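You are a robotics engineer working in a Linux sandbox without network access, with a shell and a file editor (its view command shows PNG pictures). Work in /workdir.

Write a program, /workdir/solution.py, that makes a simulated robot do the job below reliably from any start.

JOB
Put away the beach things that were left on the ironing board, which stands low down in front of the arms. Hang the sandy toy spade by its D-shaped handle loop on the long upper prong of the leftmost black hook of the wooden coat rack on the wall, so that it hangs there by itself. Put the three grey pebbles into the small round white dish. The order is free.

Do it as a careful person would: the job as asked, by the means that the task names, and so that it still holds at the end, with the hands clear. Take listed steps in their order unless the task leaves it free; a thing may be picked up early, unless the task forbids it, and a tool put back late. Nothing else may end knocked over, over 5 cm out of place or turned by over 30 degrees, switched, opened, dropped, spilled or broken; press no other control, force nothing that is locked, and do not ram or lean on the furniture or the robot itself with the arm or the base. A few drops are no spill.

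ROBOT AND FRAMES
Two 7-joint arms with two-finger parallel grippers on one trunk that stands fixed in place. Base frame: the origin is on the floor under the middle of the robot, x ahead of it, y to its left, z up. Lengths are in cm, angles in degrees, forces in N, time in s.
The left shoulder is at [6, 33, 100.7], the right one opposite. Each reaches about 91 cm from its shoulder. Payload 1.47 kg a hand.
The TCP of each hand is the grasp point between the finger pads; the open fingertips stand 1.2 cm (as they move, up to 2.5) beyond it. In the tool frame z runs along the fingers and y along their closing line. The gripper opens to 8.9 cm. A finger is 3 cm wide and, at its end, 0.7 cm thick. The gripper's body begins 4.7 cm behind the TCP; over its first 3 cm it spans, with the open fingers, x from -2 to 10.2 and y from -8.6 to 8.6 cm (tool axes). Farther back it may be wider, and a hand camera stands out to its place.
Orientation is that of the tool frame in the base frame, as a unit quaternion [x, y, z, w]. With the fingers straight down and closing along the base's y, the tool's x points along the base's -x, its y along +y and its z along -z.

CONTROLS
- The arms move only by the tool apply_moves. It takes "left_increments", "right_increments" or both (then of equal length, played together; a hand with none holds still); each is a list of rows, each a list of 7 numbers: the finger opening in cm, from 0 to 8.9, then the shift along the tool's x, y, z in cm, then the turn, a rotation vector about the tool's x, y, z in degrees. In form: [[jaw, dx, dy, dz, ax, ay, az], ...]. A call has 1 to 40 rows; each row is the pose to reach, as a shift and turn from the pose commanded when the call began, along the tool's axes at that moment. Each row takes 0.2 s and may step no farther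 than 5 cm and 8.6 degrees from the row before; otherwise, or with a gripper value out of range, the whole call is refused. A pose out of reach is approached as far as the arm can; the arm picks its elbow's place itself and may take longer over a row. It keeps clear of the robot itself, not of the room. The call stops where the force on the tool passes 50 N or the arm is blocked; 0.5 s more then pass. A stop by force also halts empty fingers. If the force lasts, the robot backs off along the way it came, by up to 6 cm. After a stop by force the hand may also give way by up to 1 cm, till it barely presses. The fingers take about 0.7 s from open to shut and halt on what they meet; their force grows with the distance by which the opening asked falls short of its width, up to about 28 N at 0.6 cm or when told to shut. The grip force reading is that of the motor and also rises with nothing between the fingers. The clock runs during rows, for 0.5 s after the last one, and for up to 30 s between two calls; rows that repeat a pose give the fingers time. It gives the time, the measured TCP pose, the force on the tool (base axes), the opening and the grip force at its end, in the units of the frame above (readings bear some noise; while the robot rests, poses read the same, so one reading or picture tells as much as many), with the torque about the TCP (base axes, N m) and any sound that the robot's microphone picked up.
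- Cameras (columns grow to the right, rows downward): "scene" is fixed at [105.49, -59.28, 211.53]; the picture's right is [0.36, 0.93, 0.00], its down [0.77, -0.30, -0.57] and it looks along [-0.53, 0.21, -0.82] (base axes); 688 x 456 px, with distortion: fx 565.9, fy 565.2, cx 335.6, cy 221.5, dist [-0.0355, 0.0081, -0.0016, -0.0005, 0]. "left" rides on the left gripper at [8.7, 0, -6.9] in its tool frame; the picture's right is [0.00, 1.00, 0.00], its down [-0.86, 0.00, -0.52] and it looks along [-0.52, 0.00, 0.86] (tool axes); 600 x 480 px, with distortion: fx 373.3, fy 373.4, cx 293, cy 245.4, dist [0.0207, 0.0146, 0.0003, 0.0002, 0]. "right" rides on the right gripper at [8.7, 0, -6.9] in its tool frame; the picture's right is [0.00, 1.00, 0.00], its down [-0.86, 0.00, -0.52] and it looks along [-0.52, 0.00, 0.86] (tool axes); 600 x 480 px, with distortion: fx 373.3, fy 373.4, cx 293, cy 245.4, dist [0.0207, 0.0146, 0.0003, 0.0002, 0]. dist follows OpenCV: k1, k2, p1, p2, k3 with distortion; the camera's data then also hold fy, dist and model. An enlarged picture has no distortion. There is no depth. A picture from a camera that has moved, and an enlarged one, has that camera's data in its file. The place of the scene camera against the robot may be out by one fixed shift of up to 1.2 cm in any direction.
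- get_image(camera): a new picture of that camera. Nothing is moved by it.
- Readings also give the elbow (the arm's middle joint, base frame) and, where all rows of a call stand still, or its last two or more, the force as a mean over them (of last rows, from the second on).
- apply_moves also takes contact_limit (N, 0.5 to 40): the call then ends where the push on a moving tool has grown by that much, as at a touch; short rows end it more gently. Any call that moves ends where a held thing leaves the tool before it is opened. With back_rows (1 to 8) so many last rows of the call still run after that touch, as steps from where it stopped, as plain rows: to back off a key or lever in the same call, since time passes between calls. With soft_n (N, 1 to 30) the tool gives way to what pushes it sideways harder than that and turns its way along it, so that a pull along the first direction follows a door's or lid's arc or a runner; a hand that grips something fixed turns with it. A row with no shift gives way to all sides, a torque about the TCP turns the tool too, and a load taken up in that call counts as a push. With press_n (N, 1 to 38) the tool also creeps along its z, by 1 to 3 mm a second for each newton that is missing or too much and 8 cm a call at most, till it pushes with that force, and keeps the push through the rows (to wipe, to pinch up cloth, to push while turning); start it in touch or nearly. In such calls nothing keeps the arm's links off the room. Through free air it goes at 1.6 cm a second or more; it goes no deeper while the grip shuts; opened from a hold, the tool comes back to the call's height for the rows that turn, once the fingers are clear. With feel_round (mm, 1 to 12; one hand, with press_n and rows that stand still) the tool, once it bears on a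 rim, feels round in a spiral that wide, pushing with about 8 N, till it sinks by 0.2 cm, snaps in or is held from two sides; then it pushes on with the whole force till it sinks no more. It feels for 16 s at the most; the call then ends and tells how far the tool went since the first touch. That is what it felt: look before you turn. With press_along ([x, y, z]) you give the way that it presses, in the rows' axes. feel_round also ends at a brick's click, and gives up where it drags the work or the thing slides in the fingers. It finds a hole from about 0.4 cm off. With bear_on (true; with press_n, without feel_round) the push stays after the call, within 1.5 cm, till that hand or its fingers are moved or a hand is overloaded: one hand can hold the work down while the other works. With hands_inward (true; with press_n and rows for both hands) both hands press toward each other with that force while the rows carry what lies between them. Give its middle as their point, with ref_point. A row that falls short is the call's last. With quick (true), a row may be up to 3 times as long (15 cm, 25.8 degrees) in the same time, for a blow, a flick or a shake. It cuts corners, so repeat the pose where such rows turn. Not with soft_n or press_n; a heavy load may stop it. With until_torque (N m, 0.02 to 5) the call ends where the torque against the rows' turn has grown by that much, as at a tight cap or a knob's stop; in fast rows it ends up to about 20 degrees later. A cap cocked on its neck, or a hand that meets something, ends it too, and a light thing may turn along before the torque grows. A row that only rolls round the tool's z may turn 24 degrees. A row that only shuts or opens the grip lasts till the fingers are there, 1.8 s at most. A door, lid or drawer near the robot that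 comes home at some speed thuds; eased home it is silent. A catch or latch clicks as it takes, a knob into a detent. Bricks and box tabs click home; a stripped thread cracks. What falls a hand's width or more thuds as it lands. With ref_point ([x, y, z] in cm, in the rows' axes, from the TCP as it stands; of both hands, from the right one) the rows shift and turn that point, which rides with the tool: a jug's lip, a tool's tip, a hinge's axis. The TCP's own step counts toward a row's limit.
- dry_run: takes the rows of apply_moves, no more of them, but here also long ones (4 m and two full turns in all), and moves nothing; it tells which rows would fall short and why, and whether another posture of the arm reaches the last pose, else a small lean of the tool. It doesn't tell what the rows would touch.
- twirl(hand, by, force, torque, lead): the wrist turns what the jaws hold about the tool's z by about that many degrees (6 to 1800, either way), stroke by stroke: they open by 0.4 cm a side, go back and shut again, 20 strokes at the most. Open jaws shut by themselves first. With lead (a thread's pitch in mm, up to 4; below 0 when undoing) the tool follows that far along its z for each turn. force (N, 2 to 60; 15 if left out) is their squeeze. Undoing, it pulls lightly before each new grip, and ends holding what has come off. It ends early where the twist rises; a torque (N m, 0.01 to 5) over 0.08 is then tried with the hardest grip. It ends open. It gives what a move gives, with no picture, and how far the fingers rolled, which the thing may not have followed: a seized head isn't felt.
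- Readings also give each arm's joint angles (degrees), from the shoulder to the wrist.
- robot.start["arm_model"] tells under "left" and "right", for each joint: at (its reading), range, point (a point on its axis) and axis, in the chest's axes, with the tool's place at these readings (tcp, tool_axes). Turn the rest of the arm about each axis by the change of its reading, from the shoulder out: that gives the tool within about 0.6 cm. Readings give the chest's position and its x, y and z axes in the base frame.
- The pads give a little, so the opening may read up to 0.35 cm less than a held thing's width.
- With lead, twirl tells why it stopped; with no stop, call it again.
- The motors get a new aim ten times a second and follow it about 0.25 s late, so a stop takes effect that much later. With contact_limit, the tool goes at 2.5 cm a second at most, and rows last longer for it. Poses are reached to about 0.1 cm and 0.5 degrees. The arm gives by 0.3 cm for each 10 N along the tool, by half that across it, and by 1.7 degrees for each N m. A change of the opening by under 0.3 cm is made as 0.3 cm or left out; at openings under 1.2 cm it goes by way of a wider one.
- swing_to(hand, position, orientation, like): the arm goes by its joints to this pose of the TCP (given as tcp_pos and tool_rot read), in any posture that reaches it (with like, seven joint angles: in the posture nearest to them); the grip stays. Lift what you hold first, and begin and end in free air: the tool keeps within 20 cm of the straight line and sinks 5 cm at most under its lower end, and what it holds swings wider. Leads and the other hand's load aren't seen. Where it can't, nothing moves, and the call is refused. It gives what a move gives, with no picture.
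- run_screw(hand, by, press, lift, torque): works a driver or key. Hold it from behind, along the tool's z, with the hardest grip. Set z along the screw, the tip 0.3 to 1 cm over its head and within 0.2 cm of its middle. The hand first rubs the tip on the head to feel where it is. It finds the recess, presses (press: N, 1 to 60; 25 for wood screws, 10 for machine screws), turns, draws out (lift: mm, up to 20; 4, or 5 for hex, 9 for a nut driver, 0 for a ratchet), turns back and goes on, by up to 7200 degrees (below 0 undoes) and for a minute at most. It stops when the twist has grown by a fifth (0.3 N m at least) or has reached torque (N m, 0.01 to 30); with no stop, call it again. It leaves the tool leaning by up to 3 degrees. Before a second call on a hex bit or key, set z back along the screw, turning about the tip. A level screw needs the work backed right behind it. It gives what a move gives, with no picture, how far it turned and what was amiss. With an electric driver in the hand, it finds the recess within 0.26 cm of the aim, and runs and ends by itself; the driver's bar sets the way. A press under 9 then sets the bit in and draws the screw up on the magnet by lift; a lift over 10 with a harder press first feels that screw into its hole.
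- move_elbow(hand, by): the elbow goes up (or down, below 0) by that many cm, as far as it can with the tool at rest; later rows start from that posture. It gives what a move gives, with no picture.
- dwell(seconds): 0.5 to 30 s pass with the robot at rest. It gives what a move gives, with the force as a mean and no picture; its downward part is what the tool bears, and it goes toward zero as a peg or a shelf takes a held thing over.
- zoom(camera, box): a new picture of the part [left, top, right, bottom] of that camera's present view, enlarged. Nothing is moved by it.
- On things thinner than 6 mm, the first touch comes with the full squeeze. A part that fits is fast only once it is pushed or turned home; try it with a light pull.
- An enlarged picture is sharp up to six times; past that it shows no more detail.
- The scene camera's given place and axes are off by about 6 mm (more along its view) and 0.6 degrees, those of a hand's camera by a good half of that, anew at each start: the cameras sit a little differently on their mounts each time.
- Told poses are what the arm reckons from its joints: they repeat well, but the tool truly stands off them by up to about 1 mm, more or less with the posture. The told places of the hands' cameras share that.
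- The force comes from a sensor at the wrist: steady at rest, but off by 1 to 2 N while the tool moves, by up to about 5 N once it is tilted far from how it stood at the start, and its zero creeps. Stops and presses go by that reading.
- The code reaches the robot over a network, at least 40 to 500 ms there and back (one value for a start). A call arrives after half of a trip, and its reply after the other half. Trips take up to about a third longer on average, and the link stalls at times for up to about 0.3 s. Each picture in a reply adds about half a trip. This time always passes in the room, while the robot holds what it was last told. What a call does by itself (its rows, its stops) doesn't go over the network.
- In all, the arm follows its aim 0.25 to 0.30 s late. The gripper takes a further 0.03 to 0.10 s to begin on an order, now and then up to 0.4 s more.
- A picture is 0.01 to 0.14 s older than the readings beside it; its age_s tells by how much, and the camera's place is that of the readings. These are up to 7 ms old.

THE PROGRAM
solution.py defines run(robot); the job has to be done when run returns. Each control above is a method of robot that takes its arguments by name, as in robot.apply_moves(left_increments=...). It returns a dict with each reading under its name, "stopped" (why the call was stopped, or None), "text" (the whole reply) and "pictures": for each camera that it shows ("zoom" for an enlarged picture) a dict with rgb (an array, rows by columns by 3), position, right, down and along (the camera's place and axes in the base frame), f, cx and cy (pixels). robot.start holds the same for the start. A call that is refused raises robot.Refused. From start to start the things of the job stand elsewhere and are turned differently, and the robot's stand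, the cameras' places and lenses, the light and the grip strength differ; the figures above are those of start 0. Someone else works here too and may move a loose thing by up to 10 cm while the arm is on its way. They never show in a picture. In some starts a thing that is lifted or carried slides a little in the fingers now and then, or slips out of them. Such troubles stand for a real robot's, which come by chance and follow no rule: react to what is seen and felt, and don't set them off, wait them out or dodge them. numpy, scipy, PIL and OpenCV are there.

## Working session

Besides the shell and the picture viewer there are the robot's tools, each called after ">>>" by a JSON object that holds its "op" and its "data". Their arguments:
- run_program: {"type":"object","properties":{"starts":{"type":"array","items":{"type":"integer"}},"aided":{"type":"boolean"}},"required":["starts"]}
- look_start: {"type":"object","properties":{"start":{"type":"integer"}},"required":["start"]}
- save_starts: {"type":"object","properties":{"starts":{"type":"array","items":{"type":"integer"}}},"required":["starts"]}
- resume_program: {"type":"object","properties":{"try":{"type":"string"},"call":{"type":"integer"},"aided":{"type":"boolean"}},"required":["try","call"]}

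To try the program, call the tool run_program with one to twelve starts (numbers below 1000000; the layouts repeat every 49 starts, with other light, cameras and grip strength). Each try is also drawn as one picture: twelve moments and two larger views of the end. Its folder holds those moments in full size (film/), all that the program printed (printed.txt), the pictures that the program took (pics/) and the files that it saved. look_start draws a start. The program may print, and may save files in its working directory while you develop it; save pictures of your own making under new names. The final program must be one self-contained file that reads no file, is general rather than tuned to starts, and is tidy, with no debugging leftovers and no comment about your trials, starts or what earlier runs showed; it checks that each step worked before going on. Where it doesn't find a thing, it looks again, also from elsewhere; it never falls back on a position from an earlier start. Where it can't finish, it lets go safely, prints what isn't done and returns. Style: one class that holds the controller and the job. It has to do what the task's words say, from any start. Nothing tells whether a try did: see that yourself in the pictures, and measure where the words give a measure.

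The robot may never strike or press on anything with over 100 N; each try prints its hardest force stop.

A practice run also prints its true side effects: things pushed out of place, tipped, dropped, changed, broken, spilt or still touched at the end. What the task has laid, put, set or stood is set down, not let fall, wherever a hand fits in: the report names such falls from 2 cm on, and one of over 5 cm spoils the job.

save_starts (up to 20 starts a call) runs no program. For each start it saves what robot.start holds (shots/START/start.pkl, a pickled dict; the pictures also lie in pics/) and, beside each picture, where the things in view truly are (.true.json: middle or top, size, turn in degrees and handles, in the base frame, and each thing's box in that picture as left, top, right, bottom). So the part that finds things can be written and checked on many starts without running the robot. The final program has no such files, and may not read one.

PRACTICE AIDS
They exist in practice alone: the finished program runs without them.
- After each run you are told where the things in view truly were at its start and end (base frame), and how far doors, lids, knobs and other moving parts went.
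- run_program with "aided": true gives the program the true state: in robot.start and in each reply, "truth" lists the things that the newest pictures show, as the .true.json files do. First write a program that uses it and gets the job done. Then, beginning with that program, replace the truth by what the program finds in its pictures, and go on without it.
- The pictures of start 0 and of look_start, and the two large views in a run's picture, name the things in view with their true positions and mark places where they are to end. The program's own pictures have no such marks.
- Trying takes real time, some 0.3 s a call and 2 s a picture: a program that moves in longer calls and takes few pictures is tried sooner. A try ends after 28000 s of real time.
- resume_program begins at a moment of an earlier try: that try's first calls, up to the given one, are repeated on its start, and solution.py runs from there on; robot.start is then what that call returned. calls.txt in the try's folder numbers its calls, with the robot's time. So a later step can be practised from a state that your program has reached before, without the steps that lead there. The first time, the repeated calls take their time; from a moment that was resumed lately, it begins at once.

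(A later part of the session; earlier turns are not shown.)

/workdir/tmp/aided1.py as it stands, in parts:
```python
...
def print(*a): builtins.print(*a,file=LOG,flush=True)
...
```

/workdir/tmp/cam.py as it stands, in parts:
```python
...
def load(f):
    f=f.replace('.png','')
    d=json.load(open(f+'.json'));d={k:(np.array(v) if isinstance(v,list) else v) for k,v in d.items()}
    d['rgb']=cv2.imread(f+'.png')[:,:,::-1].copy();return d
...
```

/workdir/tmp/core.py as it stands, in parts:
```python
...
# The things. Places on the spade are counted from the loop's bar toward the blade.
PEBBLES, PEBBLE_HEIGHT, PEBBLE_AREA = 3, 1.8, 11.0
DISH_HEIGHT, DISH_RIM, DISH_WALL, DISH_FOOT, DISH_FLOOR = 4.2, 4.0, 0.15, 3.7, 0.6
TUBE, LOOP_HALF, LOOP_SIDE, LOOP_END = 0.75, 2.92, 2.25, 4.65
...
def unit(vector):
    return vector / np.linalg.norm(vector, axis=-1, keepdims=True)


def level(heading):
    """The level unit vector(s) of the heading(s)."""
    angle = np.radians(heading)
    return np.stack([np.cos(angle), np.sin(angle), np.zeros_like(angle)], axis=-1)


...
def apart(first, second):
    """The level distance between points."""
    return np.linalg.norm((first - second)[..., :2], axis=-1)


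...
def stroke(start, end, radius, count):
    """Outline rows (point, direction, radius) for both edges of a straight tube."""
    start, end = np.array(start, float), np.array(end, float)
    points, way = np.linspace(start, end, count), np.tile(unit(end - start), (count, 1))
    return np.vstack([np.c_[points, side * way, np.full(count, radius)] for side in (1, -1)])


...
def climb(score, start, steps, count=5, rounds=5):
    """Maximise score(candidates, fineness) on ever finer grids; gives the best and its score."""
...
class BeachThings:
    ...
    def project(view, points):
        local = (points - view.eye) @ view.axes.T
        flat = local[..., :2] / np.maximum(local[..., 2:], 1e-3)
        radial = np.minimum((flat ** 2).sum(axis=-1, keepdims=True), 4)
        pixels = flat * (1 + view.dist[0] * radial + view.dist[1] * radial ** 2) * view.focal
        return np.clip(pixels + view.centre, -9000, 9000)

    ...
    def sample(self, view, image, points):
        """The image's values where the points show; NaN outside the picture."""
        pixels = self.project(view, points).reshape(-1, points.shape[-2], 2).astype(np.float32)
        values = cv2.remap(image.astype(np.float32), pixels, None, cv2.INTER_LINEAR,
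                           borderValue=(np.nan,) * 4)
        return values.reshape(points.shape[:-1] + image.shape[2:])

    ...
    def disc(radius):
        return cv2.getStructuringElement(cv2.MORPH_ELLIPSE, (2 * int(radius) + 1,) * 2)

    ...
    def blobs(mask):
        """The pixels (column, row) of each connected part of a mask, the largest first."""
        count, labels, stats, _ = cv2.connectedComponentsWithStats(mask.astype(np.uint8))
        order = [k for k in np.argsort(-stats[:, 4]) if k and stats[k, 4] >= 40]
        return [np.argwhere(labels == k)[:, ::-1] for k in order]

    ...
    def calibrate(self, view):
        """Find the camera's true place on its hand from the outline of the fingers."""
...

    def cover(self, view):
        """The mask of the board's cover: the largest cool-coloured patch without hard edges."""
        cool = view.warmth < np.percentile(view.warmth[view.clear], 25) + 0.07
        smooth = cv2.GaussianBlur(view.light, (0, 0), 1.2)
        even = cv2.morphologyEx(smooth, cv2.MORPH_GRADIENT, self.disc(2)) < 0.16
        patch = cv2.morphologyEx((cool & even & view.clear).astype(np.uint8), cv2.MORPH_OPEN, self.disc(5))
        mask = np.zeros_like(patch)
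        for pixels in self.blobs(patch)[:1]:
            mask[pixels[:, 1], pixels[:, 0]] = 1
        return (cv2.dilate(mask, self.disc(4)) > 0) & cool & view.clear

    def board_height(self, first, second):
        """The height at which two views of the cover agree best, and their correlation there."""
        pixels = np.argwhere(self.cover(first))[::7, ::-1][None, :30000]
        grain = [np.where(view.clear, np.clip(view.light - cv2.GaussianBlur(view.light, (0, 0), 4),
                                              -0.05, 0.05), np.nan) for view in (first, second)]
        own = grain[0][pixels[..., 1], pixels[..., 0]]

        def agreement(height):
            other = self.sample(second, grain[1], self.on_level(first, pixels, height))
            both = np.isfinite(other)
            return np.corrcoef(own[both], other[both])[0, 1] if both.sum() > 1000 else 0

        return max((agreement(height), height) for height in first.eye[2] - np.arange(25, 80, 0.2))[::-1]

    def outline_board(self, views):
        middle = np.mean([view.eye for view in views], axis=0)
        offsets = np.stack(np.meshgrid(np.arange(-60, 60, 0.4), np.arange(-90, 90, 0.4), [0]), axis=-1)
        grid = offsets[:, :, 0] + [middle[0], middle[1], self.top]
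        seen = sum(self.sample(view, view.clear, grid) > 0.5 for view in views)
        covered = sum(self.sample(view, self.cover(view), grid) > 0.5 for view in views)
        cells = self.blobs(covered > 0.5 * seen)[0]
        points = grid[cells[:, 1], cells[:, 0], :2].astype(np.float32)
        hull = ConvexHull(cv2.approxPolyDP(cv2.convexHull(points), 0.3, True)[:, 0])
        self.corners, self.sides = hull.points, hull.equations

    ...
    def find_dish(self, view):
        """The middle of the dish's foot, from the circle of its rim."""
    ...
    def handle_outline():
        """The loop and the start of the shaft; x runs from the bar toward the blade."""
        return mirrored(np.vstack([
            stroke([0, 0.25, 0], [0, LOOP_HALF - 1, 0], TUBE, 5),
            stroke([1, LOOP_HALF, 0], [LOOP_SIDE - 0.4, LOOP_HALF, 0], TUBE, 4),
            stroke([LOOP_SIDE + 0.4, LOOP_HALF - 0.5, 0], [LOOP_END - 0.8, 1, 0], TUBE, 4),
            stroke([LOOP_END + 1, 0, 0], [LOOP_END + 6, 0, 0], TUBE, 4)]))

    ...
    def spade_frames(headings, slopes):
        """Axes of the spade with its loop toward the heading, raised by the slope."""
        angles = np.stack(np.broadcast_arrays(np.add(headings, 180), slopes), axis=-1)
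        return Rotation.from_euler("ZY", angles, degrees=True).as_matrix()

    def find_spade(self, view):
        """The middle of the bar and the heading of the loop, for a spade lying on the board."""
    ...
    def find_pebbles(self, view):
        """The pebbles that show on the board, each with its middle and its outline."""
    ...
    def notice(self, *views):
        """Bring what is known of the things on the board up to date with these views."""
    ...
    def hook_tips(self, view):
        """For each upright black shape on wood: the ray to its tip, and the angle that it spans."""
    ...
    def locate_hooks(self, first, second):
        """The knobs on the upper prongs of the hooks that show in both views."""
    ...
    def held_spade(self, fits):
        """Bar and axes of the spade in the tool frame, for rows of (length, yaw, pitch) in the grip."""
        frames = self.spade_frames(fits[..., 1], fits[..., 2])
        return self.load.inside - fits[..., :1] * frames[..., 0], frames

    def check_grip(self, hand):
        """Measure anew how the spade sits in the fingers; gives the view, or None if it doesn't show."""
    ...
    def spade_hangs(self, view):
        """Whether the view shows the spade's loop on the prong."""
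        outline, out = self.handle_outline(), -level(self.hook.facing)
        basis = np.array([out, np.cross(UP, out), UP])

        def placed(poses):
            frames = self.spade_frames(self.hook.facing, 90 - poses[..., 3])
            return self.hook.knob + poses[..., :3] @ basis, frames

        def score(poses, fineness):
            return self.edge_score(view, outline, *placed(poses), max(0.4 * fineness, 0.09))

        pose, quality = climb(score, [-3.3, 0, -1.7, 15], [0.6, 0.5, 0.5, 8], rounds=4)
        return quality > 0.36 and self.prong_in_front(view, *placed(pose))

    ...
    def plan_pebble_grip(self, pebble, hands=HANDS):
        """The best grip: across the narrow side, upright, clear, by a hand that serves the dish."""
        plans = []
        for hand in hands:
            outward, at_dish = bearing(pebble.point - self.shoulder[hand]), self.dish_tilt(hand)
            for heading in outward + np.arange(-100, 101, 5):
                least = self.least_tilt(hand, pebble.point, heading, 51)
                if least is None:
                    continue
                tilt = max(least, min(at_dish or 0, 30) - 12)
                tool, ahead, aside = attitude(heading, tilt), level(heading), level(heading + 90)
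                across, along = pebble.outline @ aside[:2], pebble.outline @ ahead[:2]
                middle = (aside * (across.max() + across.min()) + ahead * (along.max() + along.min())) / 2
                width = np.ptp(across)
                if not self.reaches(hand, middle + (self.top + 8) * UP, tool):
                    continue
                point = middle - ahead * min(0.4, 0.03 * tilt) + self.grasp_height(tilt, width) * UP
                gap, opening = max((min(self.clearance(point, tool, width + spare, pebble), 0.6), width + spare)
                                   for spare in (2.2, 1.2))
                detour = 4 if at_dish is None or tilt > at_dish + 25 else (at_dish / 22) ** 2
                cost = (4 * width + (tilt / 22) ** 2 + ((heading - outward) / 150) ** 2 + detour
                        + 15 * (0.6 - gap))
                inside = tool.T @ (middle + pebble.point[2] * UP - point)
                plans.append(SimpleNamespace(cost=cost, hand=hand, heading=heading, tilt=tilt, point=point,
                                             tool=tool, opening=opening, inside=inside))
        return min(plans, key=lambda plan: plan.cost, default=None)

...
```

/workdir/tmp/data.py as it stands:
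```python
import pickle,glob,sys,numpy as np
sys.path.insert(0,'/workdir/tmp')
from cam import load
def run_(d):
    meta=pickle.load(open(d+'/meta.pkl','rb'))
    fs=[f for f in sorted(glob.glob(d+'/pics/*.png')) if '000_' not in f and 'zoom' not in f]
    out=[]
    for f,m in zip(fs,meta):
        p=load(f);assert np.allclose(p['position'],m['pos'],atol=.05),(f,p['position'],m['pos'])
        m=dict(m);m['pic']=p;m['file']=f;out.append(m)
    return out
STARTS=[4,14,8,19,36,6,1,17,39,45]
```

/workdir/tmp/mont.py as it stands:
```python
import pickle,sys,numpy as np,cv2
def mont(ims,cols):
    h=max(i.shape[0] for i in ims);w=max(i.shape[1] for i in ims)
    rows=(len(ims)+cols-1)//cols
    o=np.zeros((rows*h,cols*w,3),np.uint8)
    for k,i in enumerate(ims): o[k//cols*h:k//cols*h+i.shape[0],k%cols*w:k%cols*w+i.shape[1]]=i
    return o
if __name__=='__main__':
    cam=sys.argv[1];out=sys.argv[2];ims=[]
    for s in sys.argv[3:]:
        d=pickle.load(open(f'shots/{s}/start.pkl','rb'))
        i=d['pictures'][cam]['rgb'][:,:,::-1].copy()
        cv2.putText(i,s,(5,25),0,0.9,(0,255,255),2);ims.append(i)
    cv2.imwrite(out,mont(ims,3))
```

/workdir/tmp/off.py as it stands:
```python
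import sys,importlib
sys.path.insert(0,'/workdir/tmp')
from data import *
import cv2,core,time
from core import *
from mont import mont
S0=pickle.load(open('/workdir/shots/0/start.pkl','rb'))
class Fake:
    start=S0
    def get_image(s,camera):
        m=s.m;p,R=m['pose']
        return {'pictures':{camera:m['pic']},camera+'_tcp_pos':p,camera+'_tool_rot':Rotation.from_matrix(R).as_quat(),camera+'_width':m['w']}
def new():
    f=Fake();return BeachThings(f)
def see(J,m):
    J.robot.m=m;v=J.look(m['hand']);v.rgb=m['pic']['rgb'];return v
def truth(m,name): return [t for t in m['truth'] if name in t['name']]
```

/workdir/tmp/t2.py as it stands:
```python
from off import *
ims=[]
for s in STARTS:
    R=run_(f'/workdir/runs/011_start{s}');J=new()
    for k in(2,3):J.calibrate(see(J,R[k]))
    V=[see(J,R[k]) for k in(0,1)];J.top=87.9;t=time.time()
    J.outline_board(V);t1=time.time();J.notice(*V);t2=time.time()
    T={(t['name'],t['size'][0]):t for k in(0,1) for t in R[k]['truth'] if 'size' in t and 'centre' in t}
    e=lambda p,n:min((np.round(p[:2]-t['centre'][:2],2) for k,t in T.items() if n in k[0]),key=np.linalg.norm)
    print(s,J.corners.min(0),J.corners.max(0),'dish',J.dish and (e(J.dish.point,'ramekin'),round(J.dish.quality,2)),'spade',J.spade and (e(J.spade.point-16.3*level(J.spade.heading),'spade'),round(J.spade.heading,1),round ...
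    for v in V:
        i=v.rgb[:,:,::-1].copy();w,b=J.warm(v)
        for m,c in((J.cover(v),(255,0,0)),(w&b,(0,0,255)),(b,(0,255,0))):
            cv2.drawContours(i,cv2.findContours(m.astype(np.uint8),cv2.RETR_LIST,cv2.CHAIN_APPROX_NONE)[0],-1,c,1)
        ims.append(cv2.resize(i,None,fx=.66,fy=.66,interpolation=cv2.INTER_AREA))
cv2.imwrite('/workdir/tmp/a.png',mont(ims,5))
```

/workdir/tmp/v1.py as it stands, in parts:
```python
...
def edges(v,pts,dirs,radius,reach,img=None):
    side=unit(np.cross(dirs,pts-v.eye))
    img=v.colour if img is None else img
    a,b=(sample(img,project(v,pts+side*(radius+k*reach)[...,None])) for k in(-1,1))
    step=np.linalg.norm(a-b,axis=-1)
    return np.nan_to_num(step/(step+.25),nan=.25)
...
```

View /workdir/tmp/a.png

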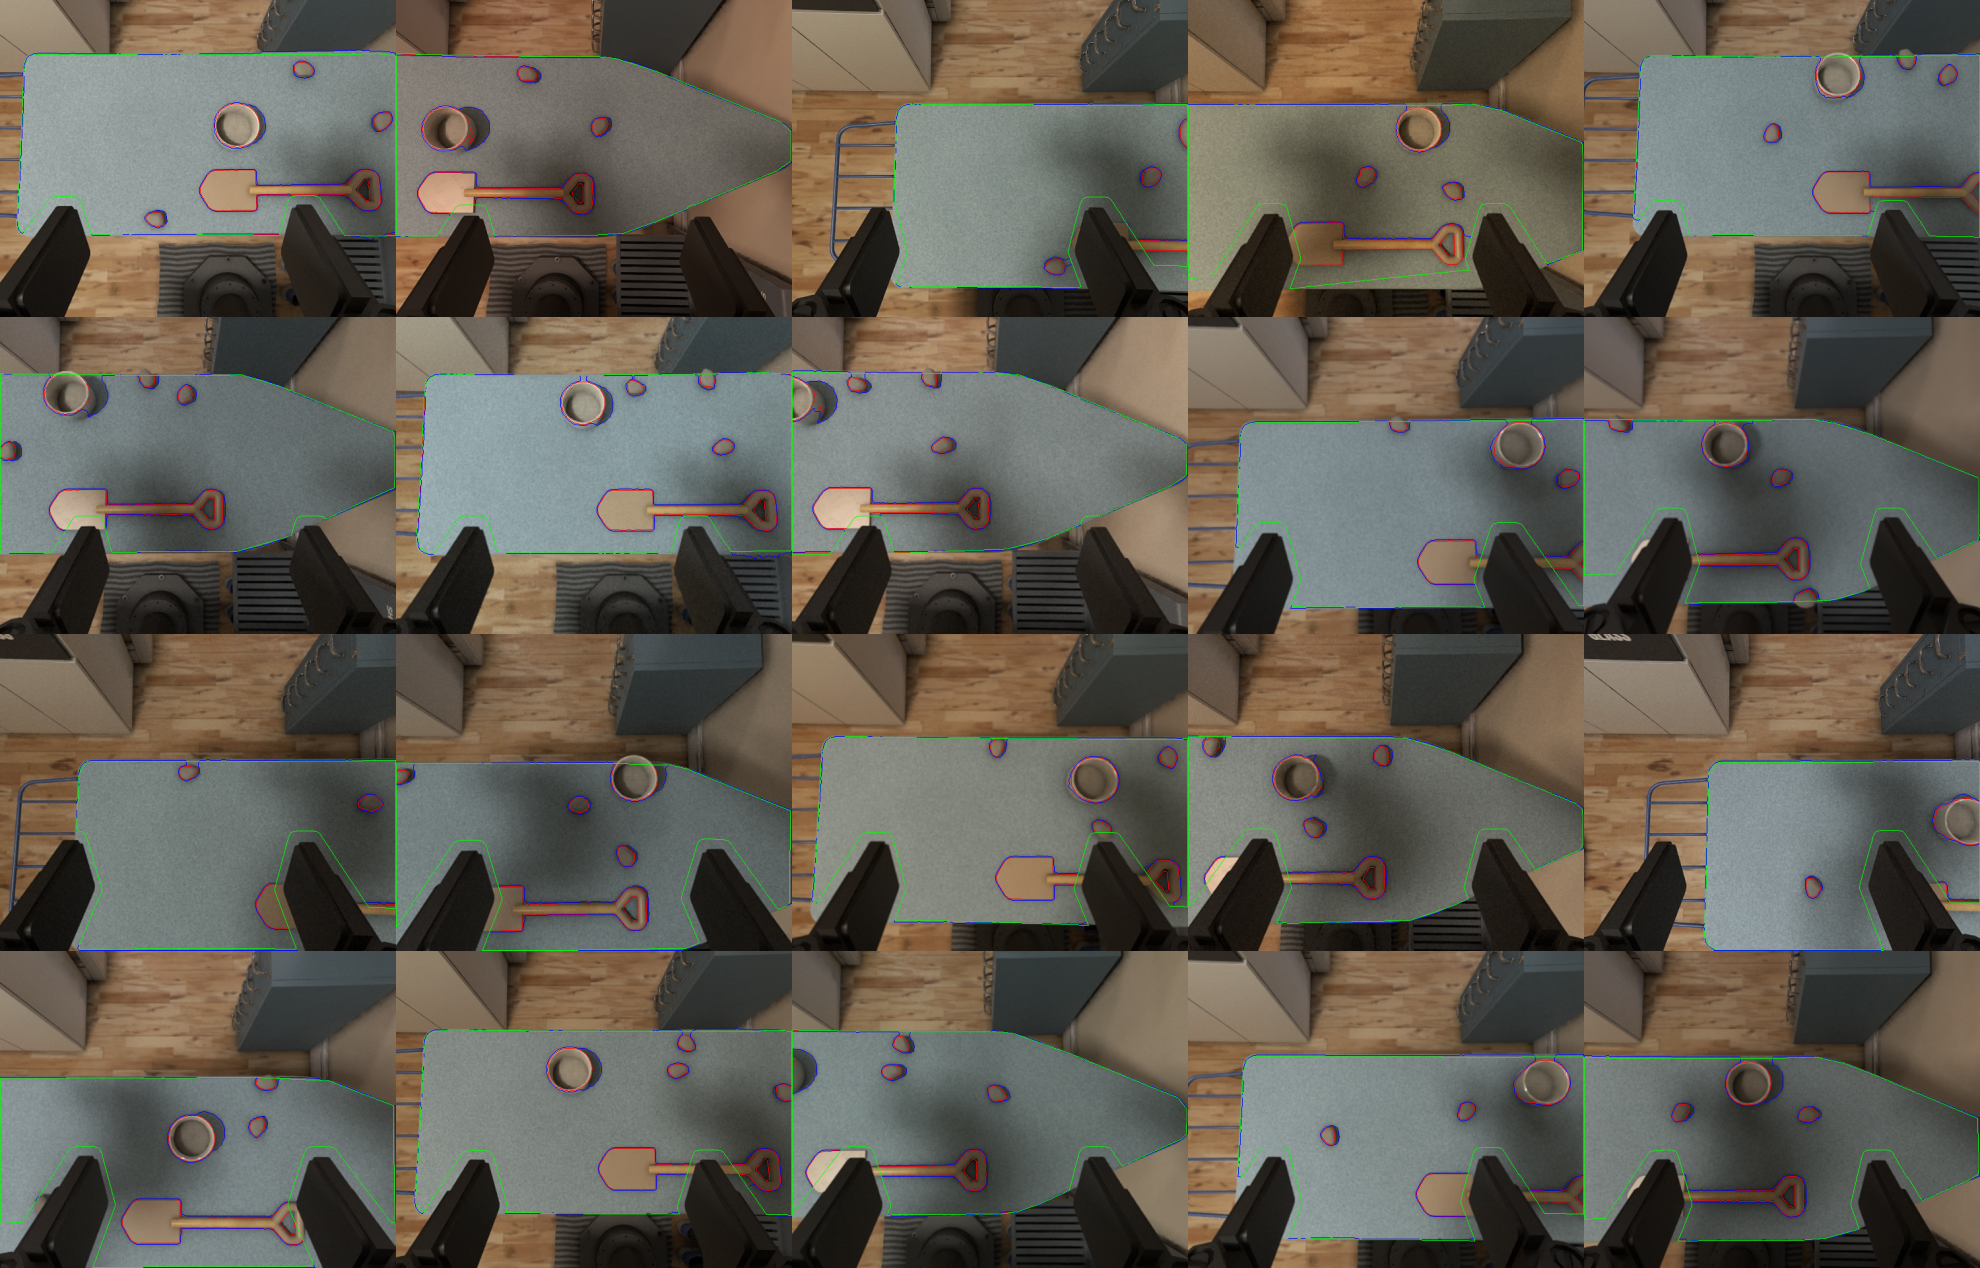

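```bash
cd /workdir/tmp; python3 - <<'E'
s=open('core.py').read()
a=s.index('    def cover(self, view):');b=s.index('    def board_height')
s=s[:a]+'''    def cover(self, view):
        """The mask of what may be the board's cover: cool in colour and without hard edges."""
        cool = view.warmth < np.percentile(view.warmth[view.clear], 25) + 0.07
        smooth = cv2.GaussianBlur(view.light, (0, 0), 1.2)
        even = cv2.morphologyEx(smooth, cv2.MORPH_GRADIENT, self.disc(2)) < 0.16
        return cv2.morphologyEx((cool & even & view.clear).astype(np.uint8), cv2.MORPH_OPEN, self.disc(5))

'''+s[b:]
s=s.replace('''        pixels = np.argwhere(self.cover(first))[::7, ::-1][None, :30000]
''','''        pixels = self.blobs(self.cover(first))[0][None, ::10]
''')
s=s.replace('''        seen = sum(self.sample(view, view.clear, grid) > 0.5 for view in views)
''','''        seen = sum(self.sample(view, view.clear, grid) > 0.5 for view in views)
''')
s=s.replace("self.corners, self.sides = hull.points, hull.equations","self.corners, self.sides = hull.points, hull.equations - [0, 0, 0.4]")
open('core.py','w').write(s)
E
python3 t2.py 2>&1 | sed 's/array//g; s/np.float[0-9]*//g' | cut -c1-40
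cat > t3.py <<'E'
from off import *
for s in STARTS:
    R=run_(f'/workdir/runs/011_start{s}');J=new()
    for k in(2,3):J.calibrate(see(J,R[k]))
    B=np.array([t for m in R for t in truth(m,'hook')][0]['top'])+[0,2.9,2.8]
    V=[see(J,R[k]) for k in range(4,8)]
    print(s,[len(J.hook_tips(v)) for v in V],(J.locate_hooks(*V[:2])-B).round(2).tolist(),(J.locate_hooks(*V[2:])-B).round(2).tolist())
E
python3 t3.py
cat > t4.py <<'E'
from off import *
E_={'dish':[],'peb':[],'spade':[]}
for s in STARTS:
    R=run_(f'/workdir/runs/011_start{s}');J=new()
    for k in(2,3):J.calibrate(see(J,R[k]))
    V=[see(J,R[k]) for k in(0,1)];J.top=87.9
    J.outline_board(V);J.notice(*V)
    for k,m in enumerate(R):
        p,T=m['pose']
        if k<2 or p[2]>110 or T[2,2]>-.5:continue
        hold=[t for t in truth(m,'pebble') if np.linalg.norm(t['centre']-p)<3] if m['w']<3.6 else []
        J.jaw[m['hand']]=0 if hold else 5;J.load=SimpleNamespace(inside=T.T@(hold[0]['centre']-p)) if hold else None
        v=see(J,m);d=J.find_dish(v);D=truth(m,'ramekin');name=m['file'][-13:-4]
        if d:
            J.dish=d
            e=(d.point-D[0]['centre'])[:2] if D else [99,99];E_['dish'].append([*e,d.quality,bool(hold)])
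            if np.linalg.norm(e)>.35:print(s,name,'dish err',np.round(e,2),round(d.quality,2),'hold',bool(hold),round(p[2],1))
        elif D:
            px=J.project(v,np.array(D[0]['centre'])+[0,0,2.1])
            if 60<px[0]<540 and 40<px[1]<380 and p[2]>95.5:print(s,name,'dish missed',px.round(),round(p[2],1),bool(hold))
        sp=J.find_spade(v);S=[t for t in truth(m,'spade') if t['centre'][2]<90]
        J.spade=sp or (J.spade if k<11 else None)
        if sp:
            e=(sp.point-16.3*level(sp.heading)-S[0]['centre'])[:2] if S else [99,99];E_['spade'].append([*e,sp.heading,sp.quality])
            if np.linalg.norm(e)>.4:print(s,name,'spade err',np.round(e,2),sp.quality)
        elif k==8 and s not in(4,19):print(s,name,'spade missed')
        if p[2]<96.5:continue
        for b in J.find_pebbles(v):
            t=min(truth(m,'pebble') or [dict(centre=[0,0,0],yaw=0)],key=lambda t:apart(b.point,np.array(t['centre'])));e=(b.point-t['centre'])[:2]
            a=np.arange(0,180,5.);w=[np.ptp(b.outline@level(x+90)[:2]) for x in a]
            E_['peb'].append([*e,b.area,min(w),max(w),(a[np.argmin(w)]-t['yaw']+90)%180-90])
            if np.linalg.norm(e)>.45:print(s,name,'pebble err',e.round(2),round(b.area,1))
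for k,x in E_.items():
    x=np.array(x);x=x[np.abs(x[:,0])<3];print(k,len(x),'\n',x.mean(0),x.std(0),'\n',x.min(0),x.max(0))
E
python3 t4.py
```

```text
4 [ 51.66 -58.43] [88.86 51.97] dish (([
14 [ 41.7  -58.28] [78.5  36.52] dish ((
8 [ 51.55 -59.03] [88.35 46.57] dish (([
19 [ 51.19 -58.68] [87.99 51.72] dish ((
36 [ 41.93 -58.57] [78.33 46.63] dish ((
6 [ 36.79 -57.41] [73.19 41.39] dish (([
1 [ 41.76 -58.03] [78.56 51.57] dish (([
17 [ 36.59 -57.9 ] [73.39 32.1 ] dish ((
39 [ 46.25 -58.62] [83.45 51.78] dish ((
45 [ 41.68 -58.64] [78.08 46.56] dish ((
4 [4, 5, 4, 4] [[-31.86, -0.05, 0.12], [-16.01, -0.15, 0.25], [-0.1, -0.19, 0.3]] [[-16.02, -0.2, 0.36], [-0.07, -0.2, 0.41]]
14 [3, 6, 4, 4] [[-32.21, -0.79, 0.7], [-16.05, -0.79, 0.62], [0.06, -0.83, 0.54]] [[-15.8, -0.04, 0.6], [0.03, -0.07, 0.51]]
8 [5, 5, 4, 3] [[-31.87, -0.35, 0.46], [-15.91, -0.43, 0.41], [0.06, -0.46, 0.34], [5.43, -6.16, 11.55]] [[-15.87, -0.17, 0.51], [0.01, -0.27, 0.45]]
19 [4, 5, 4, 4] [[-31.77, 0.16, 0.29], [-15.95, 0.07, 0.38], [0.0, -0.18, 0.49]] [[-15.99, -0.18, 0.49], [0.05, -0.04, 0.53]]
36 [3, 4, 4, 4] [[-16.12, -0.37, 0.31], [-0.12, -0.6, 0.27]] [[-15.97, 0.05, 0.48], [-0.15, 0.01, 0.42], [7.82, -11.73, 13.59]]
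6 [3, 4, 4, 4] [[-15.7, -0.13, 0.32], [0.24, -0.17, 0.18]] [[-15.94, -0.31, 0.51], [0.14, -0.14, 0.41]]
1 [3, 4, 4, 4] [[-16.15, -0.44, 0.42], [-0.11, -0.52, 0.41]] [[-16.07, -0.2, 0.48], [-0.09, -0.2, 0.46]]
17 [3, 6, 4, 3] [[-31.96, 0.2, 0.0], [-16.09, 0.06, 0.06], [-0.22, -0.2, 0.17]] [[-15.9, 0.11, 0.36], [-0.1, 0.07, 0.41]]
39 [4, 5, 4, 3] [[-15.92, -0.32, 0.2], [0.05, -0.37, 0.15]] [[-15.98, -0.3, 0.4], [0.03, -0.26, 0.35]]
45 [3, 5, 4, 5] [[-15.91, -0.34, 0.16], [0.02, -0.29, 0.21]] [[-15.91, -0.22, 0.27], [-0.01, -0.08, 0.38]]
14 068_right dish missed [293. 326.] 96.0 True
8 014_right spade err [ 0.82 -0.09] 0.58514035
8 /086_left dish missed [294. 355.] 96.0 True
8 /093_left dish missed [294. 330.] 98.4 False
8 /136_left dish missed [294. 351.] 96.2 True
36 036_right spade err [-0.78  0.02] 0.64090675
36 037_right spade err [-0.59  0.03] 0.65605
36 070_right dish missed [294. 325.] 95.8 True
36 /096_left dish missed [301. 284.] 100.2 False
36 108_right dish missed [299. 311.] 96.1 True
6 037_right spade err [0.46 0.06] 0.6834703
6 070_right dish missed [297. 327.] 96.0 True
1 105_right dish missed [283. 326.] 96.0 True
17 070_right dish missed [304. 317.] 95.9 True
17 120_right dish missed [305. 308.] 96.1 True
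39 /077_left dish missed [296. 325.] 96.4 True
39 /137_left dish missed [299. 315.] 96.3 True
45 014_right spade err [0.97 0.08] 0.56412953
45 036_right spade err [-0.59  0.1 ] 0.6555226
45 068_right dish missed [280. 326.] 96.2 True
45 /087_left dish missed [293. 286.] 95.8 True
45 /093_left dish missed [290. 287.] 100.3 False
45 105_right dish missed [289. 316.] 95.9 True
dish 43 
 [ 0.03 -0.04  0.5   0.44] [0.07 0.09 0.05 0.5 ] 
 [-0.17 -0.21  0.42  0.  ] [0.2  0.19 0.63 1.  ]
peb 63 
 [-0.04 -0.02  9.33  3.02  4.1  -0.95] [ 0.14  0.16  0.67  0.18  0.15 13.57] 
 [ -0.28  -0.3    6.66   2.14   3.75 -34.  ] [ 0.35  0.36 10.67  3.49  4.38 26.  ]
spade 28 
 [  0.02   0.06 -89.97   0.69] [0.35 0.07 1.27 0.07] 
 [ -0.78  -0.15 -93.75   0.55] [  0.97   0.19 -87.     0.78]
```

```bash
cd /workdir/tmp; python3 - <<'E'
s=open('core.py').read()
s=s.replace("3, 1.8, 11.0","3, 1.8, 9.5").replace("for spare in (2.2, 1.2)","for spare in (2.5, 1.4)")
s=s.replace("stroke([LOOP_END + 1, 0, 0], [LOOP_END + 6, 0, 0], TUBE, 4)","stroke([LOOP_END + 0.8, 0, 0], [LOOP_END + 9, 0, 0], TUBE, 6)")
open('core.py','w').write(s)
E
cat > t5.py <<'E'
from off import *
ims=[];Q=[]
oc=core.climb
def cl(*a,**k):
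    r=oc(*a,**k);Q.append(r);return r
core.climb=cl
for s in STARTS:
    if s in(4,19):continue
    R=run_(f'/workdir/runs/011_start{s}');J=new();h='right'
    for k in(2,3):J.calibrate(see(J,R[k]))
    J.hook=SimpleNamespace(knob=J.locate_hooks(see(J,R[6]),see(J,R[7])),facing=-90.)
    B=np.array([t for m in R for t in truth(m,'hook')][0]['top'])+[0,2.9,2.8]
    J.hook.knob=min(J.hook.knob,key=lambda k:np.linalg.norm(k-B))
    p,T=R[9]['pose'];bar=np.array(truth(R[9],'spade')[0]['centre'])+[0,-16.3,0]
    J.jaw[h]=0;J.load=SimpleNamespace(inside=T.T@(bar+[0,10.3,0]-p)*[1,0,1],fit=np.array([10.3,0,30]))
    out=[]
    for k in range(9,16):
        J.robot.m=R[k]
        if k<15:
            ok=J.check_grip(h);v=see(J,R[k]);b,f=J.held_spade(J.load.fit);b=v.tcp+v.tool@b;f=v.tool@f
            t=truth(R[k],'spade')[0];a=np.radians(t['tilt']);tb=np.array(t['centre'])+16.3*np.array([0,-np.cos(a),np.sin(a)])
            light=J.sample(v,v.light,b+np.linspace(-2.6,2.6,53)[:,None]*f[:,1])
            out.append('%d %s q%.2f e%s d%.2f'%(k,Q[-1][0].round(1),Q[-1][1],(b-tb).round(1),np.percentile(light,70)-np.sort(light[6:-6])[3]))
        else:
            J.jaw[h]=7;v=see(J,R[k]);r=J.spade_hangs(v);out.append('HANG %s %s q%.2f'%(r,Q[-1][0].round(1),Q[-1][1]))
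            ps=Q[-1][0];b=J.hook.knob+[-ps[1],ps[0],ps[2]];f=J.spade_frames(-90.,90-ps[3])
            J.spade_hangs(see(J,R[6]));out.append('empty q%.2f'%Q[-1][1])
        if s in(14,36,8) and k in(11,12,13,15):
            i=v.rgb[:,:,::-1].copy();o=J.handle_outline();P=b+o[:,:3]@f.T;P=P+unit(np.cross(o[:,3:6]@f.T,P-v.eye))*o[:,6:]
            for u in J.project(v,P):cv2.circle(i,tuple(int(round(x)) for x in u),1,(255,255,0),-1)
            ims.append(i[:400,60:540])
    print(s,' | '.join(out))
cv2.imwrite('/workdir/tmp/a.png',mont(ims,4))
E
python3 t5.py
```

```text
14 9 [10.2  0.  28.9] q0.64 e[0.1 0.1 0.2] d0.03 | 10 [10.2 -0.2 29.6] q0.64 e[0.1 0.1 0. ] d0.04 | 11 [10.2 -0.3 29.2] q0.62 e[0.1 0.  0. ] d0.04 | 12 [10.2  0.2 26.2] q0.53 e[ 0.1  0.1 -0. ] d0.03 | 13 [10.2 -0.3 26.6] q0.54 e[ 0.1 -0.1 -0.1] d0.02 | 14 [10.2  0.2 26.6] q0.53 e[ 0.1  0.  -0.1] d1.62 | HANG True [-2.1  0.1 -1.1 13. ] q0.58 | empty q0.33
8 9 [10.2 -0.3 29.2] q0.66 e[0.1 0.1 0.1] d0.05 | 10 [10.2 -0.3 29.2] q0.66 e[0.1 0.1 0.1] d0.04 | 11 [10.2 -0.3 29.2] q0.63 e[0.1 0.1 0.1] d0.02 | 12 [10.2  0.2 29.6] q0.48 e[ 0.1 -0.1 -0.1] d0.07 | 13 [10.2 -0.3 28.9] q0.52 e[ 0.1 -0.   0. ] d0.05 | 14 [10.2 -0.3 28.9] q0.49 e[0.  0.1 0. ] d1.56 | HANG True [-3.4 -0.5 -1.3  1. ] q0.50 | empty q0.25
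36 9 [10.3  0.  30. ] q0.63 e[-0.  0. -0.] d0.02 | 10 [10.3  0.  30. ] q0.63 e[-0.  0. -0.] d0.03 | 11 [10.3  0.  30. ] q0.60 e[-0. -0.  0.] d0.02 | 12 [10.3  0.  30. ] q0.48 e[ 0.  -0.  -0.1] d0.03 | 13 [10.2  0.  28.9] q0.51 e[-0.   0.2  0. ] d0.03 | 14 [10.3  0.2 29.6] q0.49 e[0.  0.2 0.1] d1.58 | HANG True [-3.4 -0.4 -1.3 -2. ] q0.49 | empty q0.22
6 9 [10.3 -0.4 30.4] q0.64 e[ 0.1  0.  -0.1] d0.05 | 10 [10.3 -0.4 30.4] q0.64 e[ 0.1  0.  -0.1] d0.05 | 11 [10.3 -0.7 29.6] q0.61 e[ 0.   0.1 -0. ] d0.03 | 12 [10.2 -0.7 29.2] q0.51 e[0.2 0.3 0. ] d0.04 | 13 [10.3 -0.3 29.2] q0.54 e[0.2 0.3 0.1] d0.03 | 14 [10.2 -0.6 29.2] q0.49 e[ 0.1  0.3 -0. ] d1.57 | HANG True [-2.2  0.  -1.4 13. ] q0.56 | empty q0.29
1 9 [10.2  0.  30. ] q0.64 e[-0.   0.1 -0. ] d0.05 | 10 [10.2  0.  30. ] q0.64 e[-0.   0.1 -0. ] d0.05 | 11 [10.2  0.2 29.6] q0.61 e[0.  0.1 0.1] d0.04 | 12 [10.2  0.  29.6] q0.52 e[-0.1 -0.1 -0.1] d0.03 | 13 [10.2 -0.2 30. ] q0.52 e[-0.1  0.1  0. ] d0.02 | 14 [10.2  0.1 29.2] q0.49 e[-0.   0.2 -0. ] d1.53 | HANG True [-2.4 -0.1 -1.5 17. ] q0.57 | empty q0.31
17 9 [10.2  0.3 30. ] q0.63 e[-0.   0.1  0. ] d0.03 | 10 [10.2  0.3 30. ] q0.63 e[-0.   0.1  0. ] d0.03 | 11 [10.3  0.2 30.4] q0.62 e[-0.   0.  -0.4] d0.04 | 12 [10.2  0.4 29.2] q0.46 e[ 0.1  0.1 -0. ] d0.05 | 13 [10.1  0.1 28.5] q0.48 e[ 0.1  0.1 -0. ] d0.06 | 14 [10.2  0.3 29.2] q0.46 e[ 0.1 -0.  -0.2] d1.52 | HANG True [ -3.4  -0.2  -2.  -12. ] q0.48 | empty q0.27
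39 9 [10.1  0.  29.6] q0.63 e[0.1 0.2 0.1] d0.01 | 10 [10.1  0.  29.6] q0.63 e[0.1 0.2 0.1] d0.02 | 11 [10.1  0.  29.2] q0.59 e[-0.1  0.1  0.1] d0.02 | 12 [10.1 -0.2 29.6] q0.49 e[-0.   0.1 -0.1] d0.02 | 13 [10.1 -0.2 29.2] q0.51 e[0.  0.2 0. ] d0.02 | 14 [10.1  0.  29.2] q0.49 e[-0.1  0.2 -0. ] d1.58 | HANG True [-2.2 -0.1 -1.4 13. ] q0.56 | empty q0.27
45 9 [10.2  1.  29.6] q0.62 e[-0.1  0.2  0.1] d0.02 | 10 [10.2  1.  29.6] q0.62 e[-0.1  0.2  0.1] d0.02 | 11 [10.1  0.9 29.2] q0.60 e[-0.2  0.1  0.2] d0.03 | 12 [10.2  0.6 28.5] q0.49 e[-0.1  0.  -0.1] d0.03 | 13 [10.1  0.4 28.1] q0.50 e[-0.1 -0.1 -0.1] d0.06 | 14 [10.1  0.3 28.1] q0.48 e[ 0.   0.  -0.1] d1.57 | HANG True [-4.8 -1.  -1.8 -7. ] q0.48 | empty q0.29
```

View /workdir/tmp/a.png

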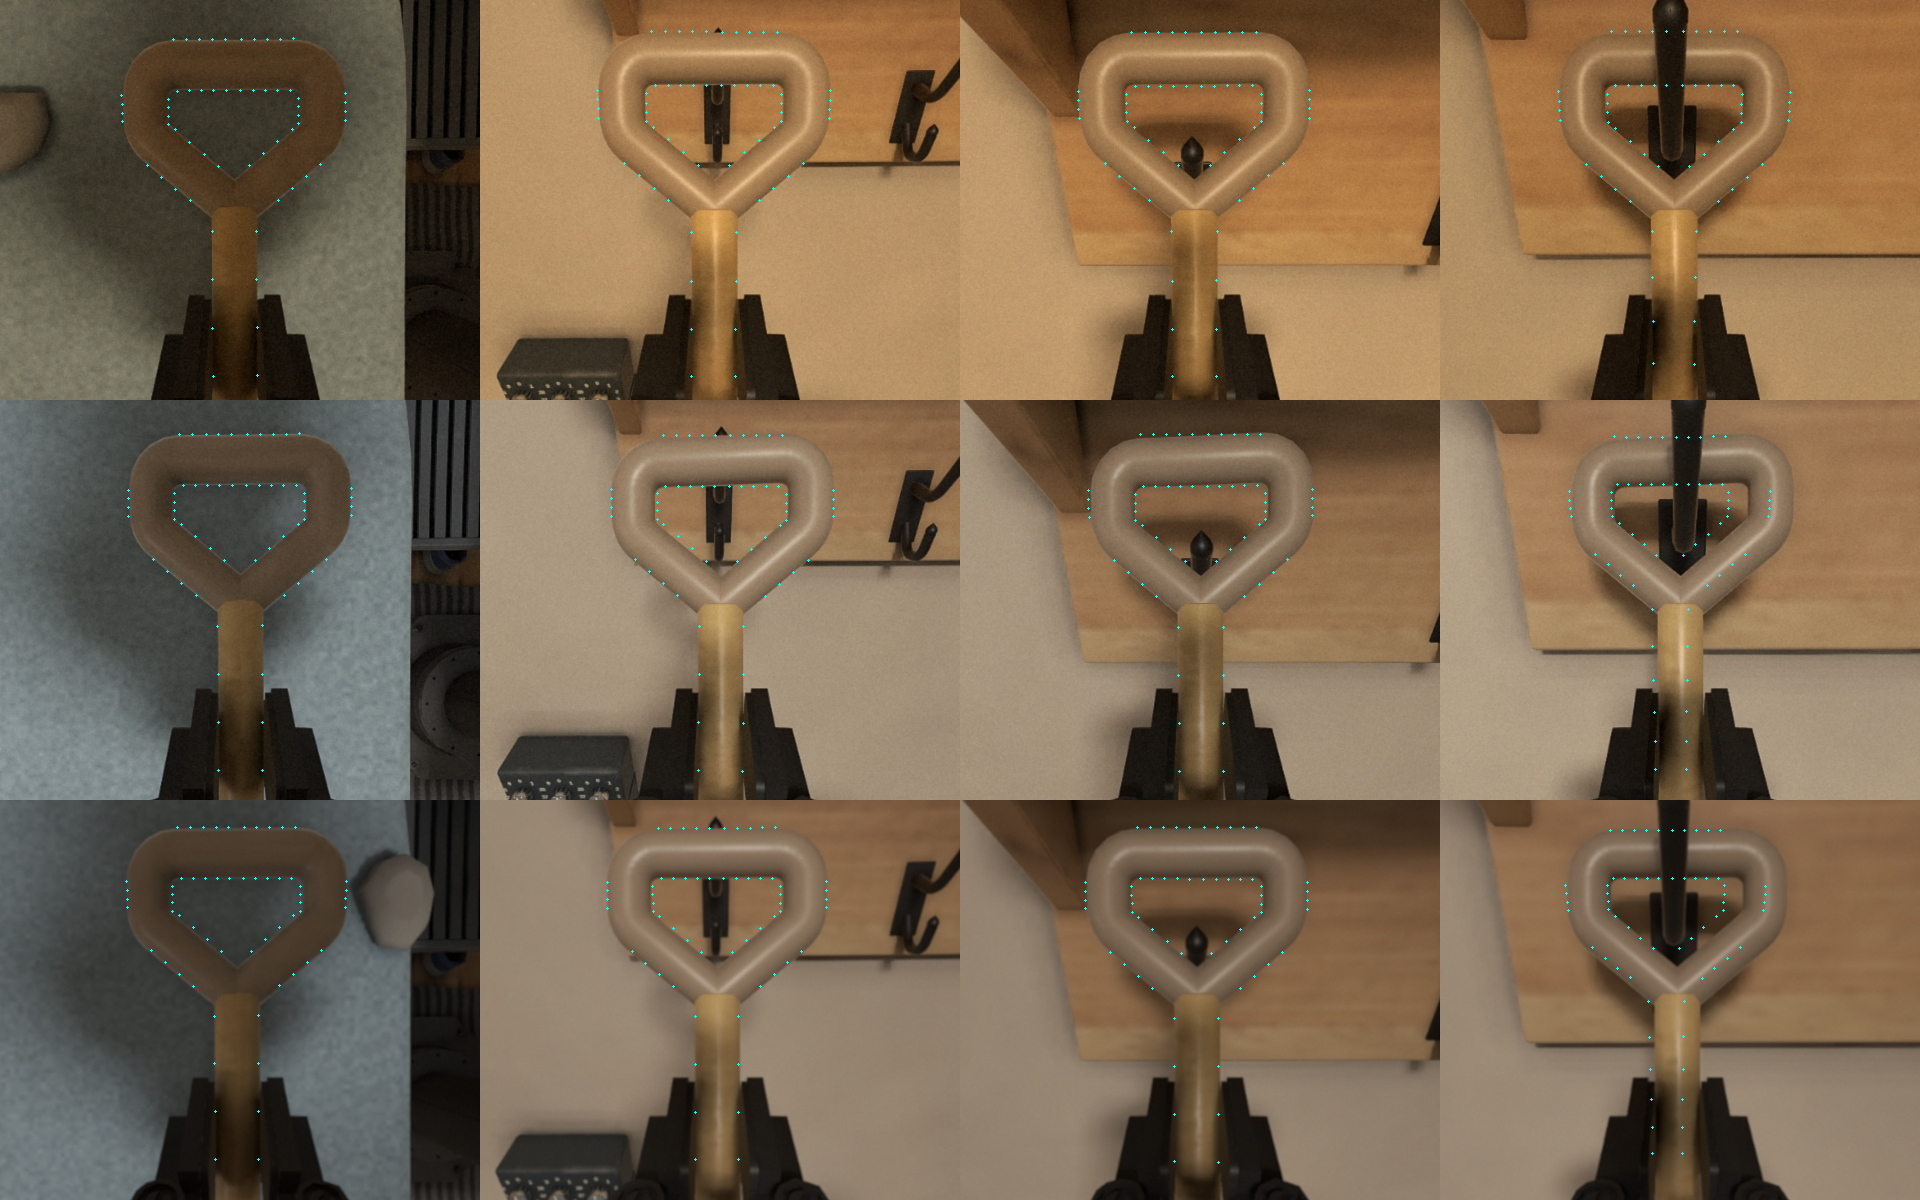

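```bash
cd /workdir/tmp; python3 - <<'E'
s=open('core.py').read()
s=s.replace("pose, quality = climb(score, [-3.3, 0, -1.7, 15], [0.6, 0.5, 0.5, 8], rounds=4)","pose, quality = climb(score, [-3.3, 0, -1.9, 18], [0.5, 0.4, 0.4, 6], count=7, rounds=4)")
open('core.py','w').write(s)
s=open('t5.py').read()
s=s.replace("range(9,16)","(16,)").replace("k<15","k<16").replace("s in(14,36,8) and k in(11,12,13,15)","1")
open('t5b.py','w').write(s)
E
python3 t5b.py
```

```text
14 HANG True [-2.6  0.1 -1.7 24.8] q0.66 | empty q0.34
8 HANG True [-2.5 -0.1 -1.7 21.8] q0.65 | empty q0.29
36 HANG True [-2.5 -0.  -1.8 27.8] q0.63 | empty q0.26
6 HANG True [-2.3 -0.  -1.8 26.2] q0.65 | empty q0.29
1 HANG True [-2.6 -0.  -1.9 26.2] q0.66 | empty q0.31
17 HANG True [-2.7  0.  -1.8 23.2] q0.63 | empty q0.28
39 HANG True [-3.5 -0.  -2.2 27.8] q0.60 | empty q0.28
45 HANG True [-2.4 -0.  -1.7 26.2] q0.64 | empty q0.29
```

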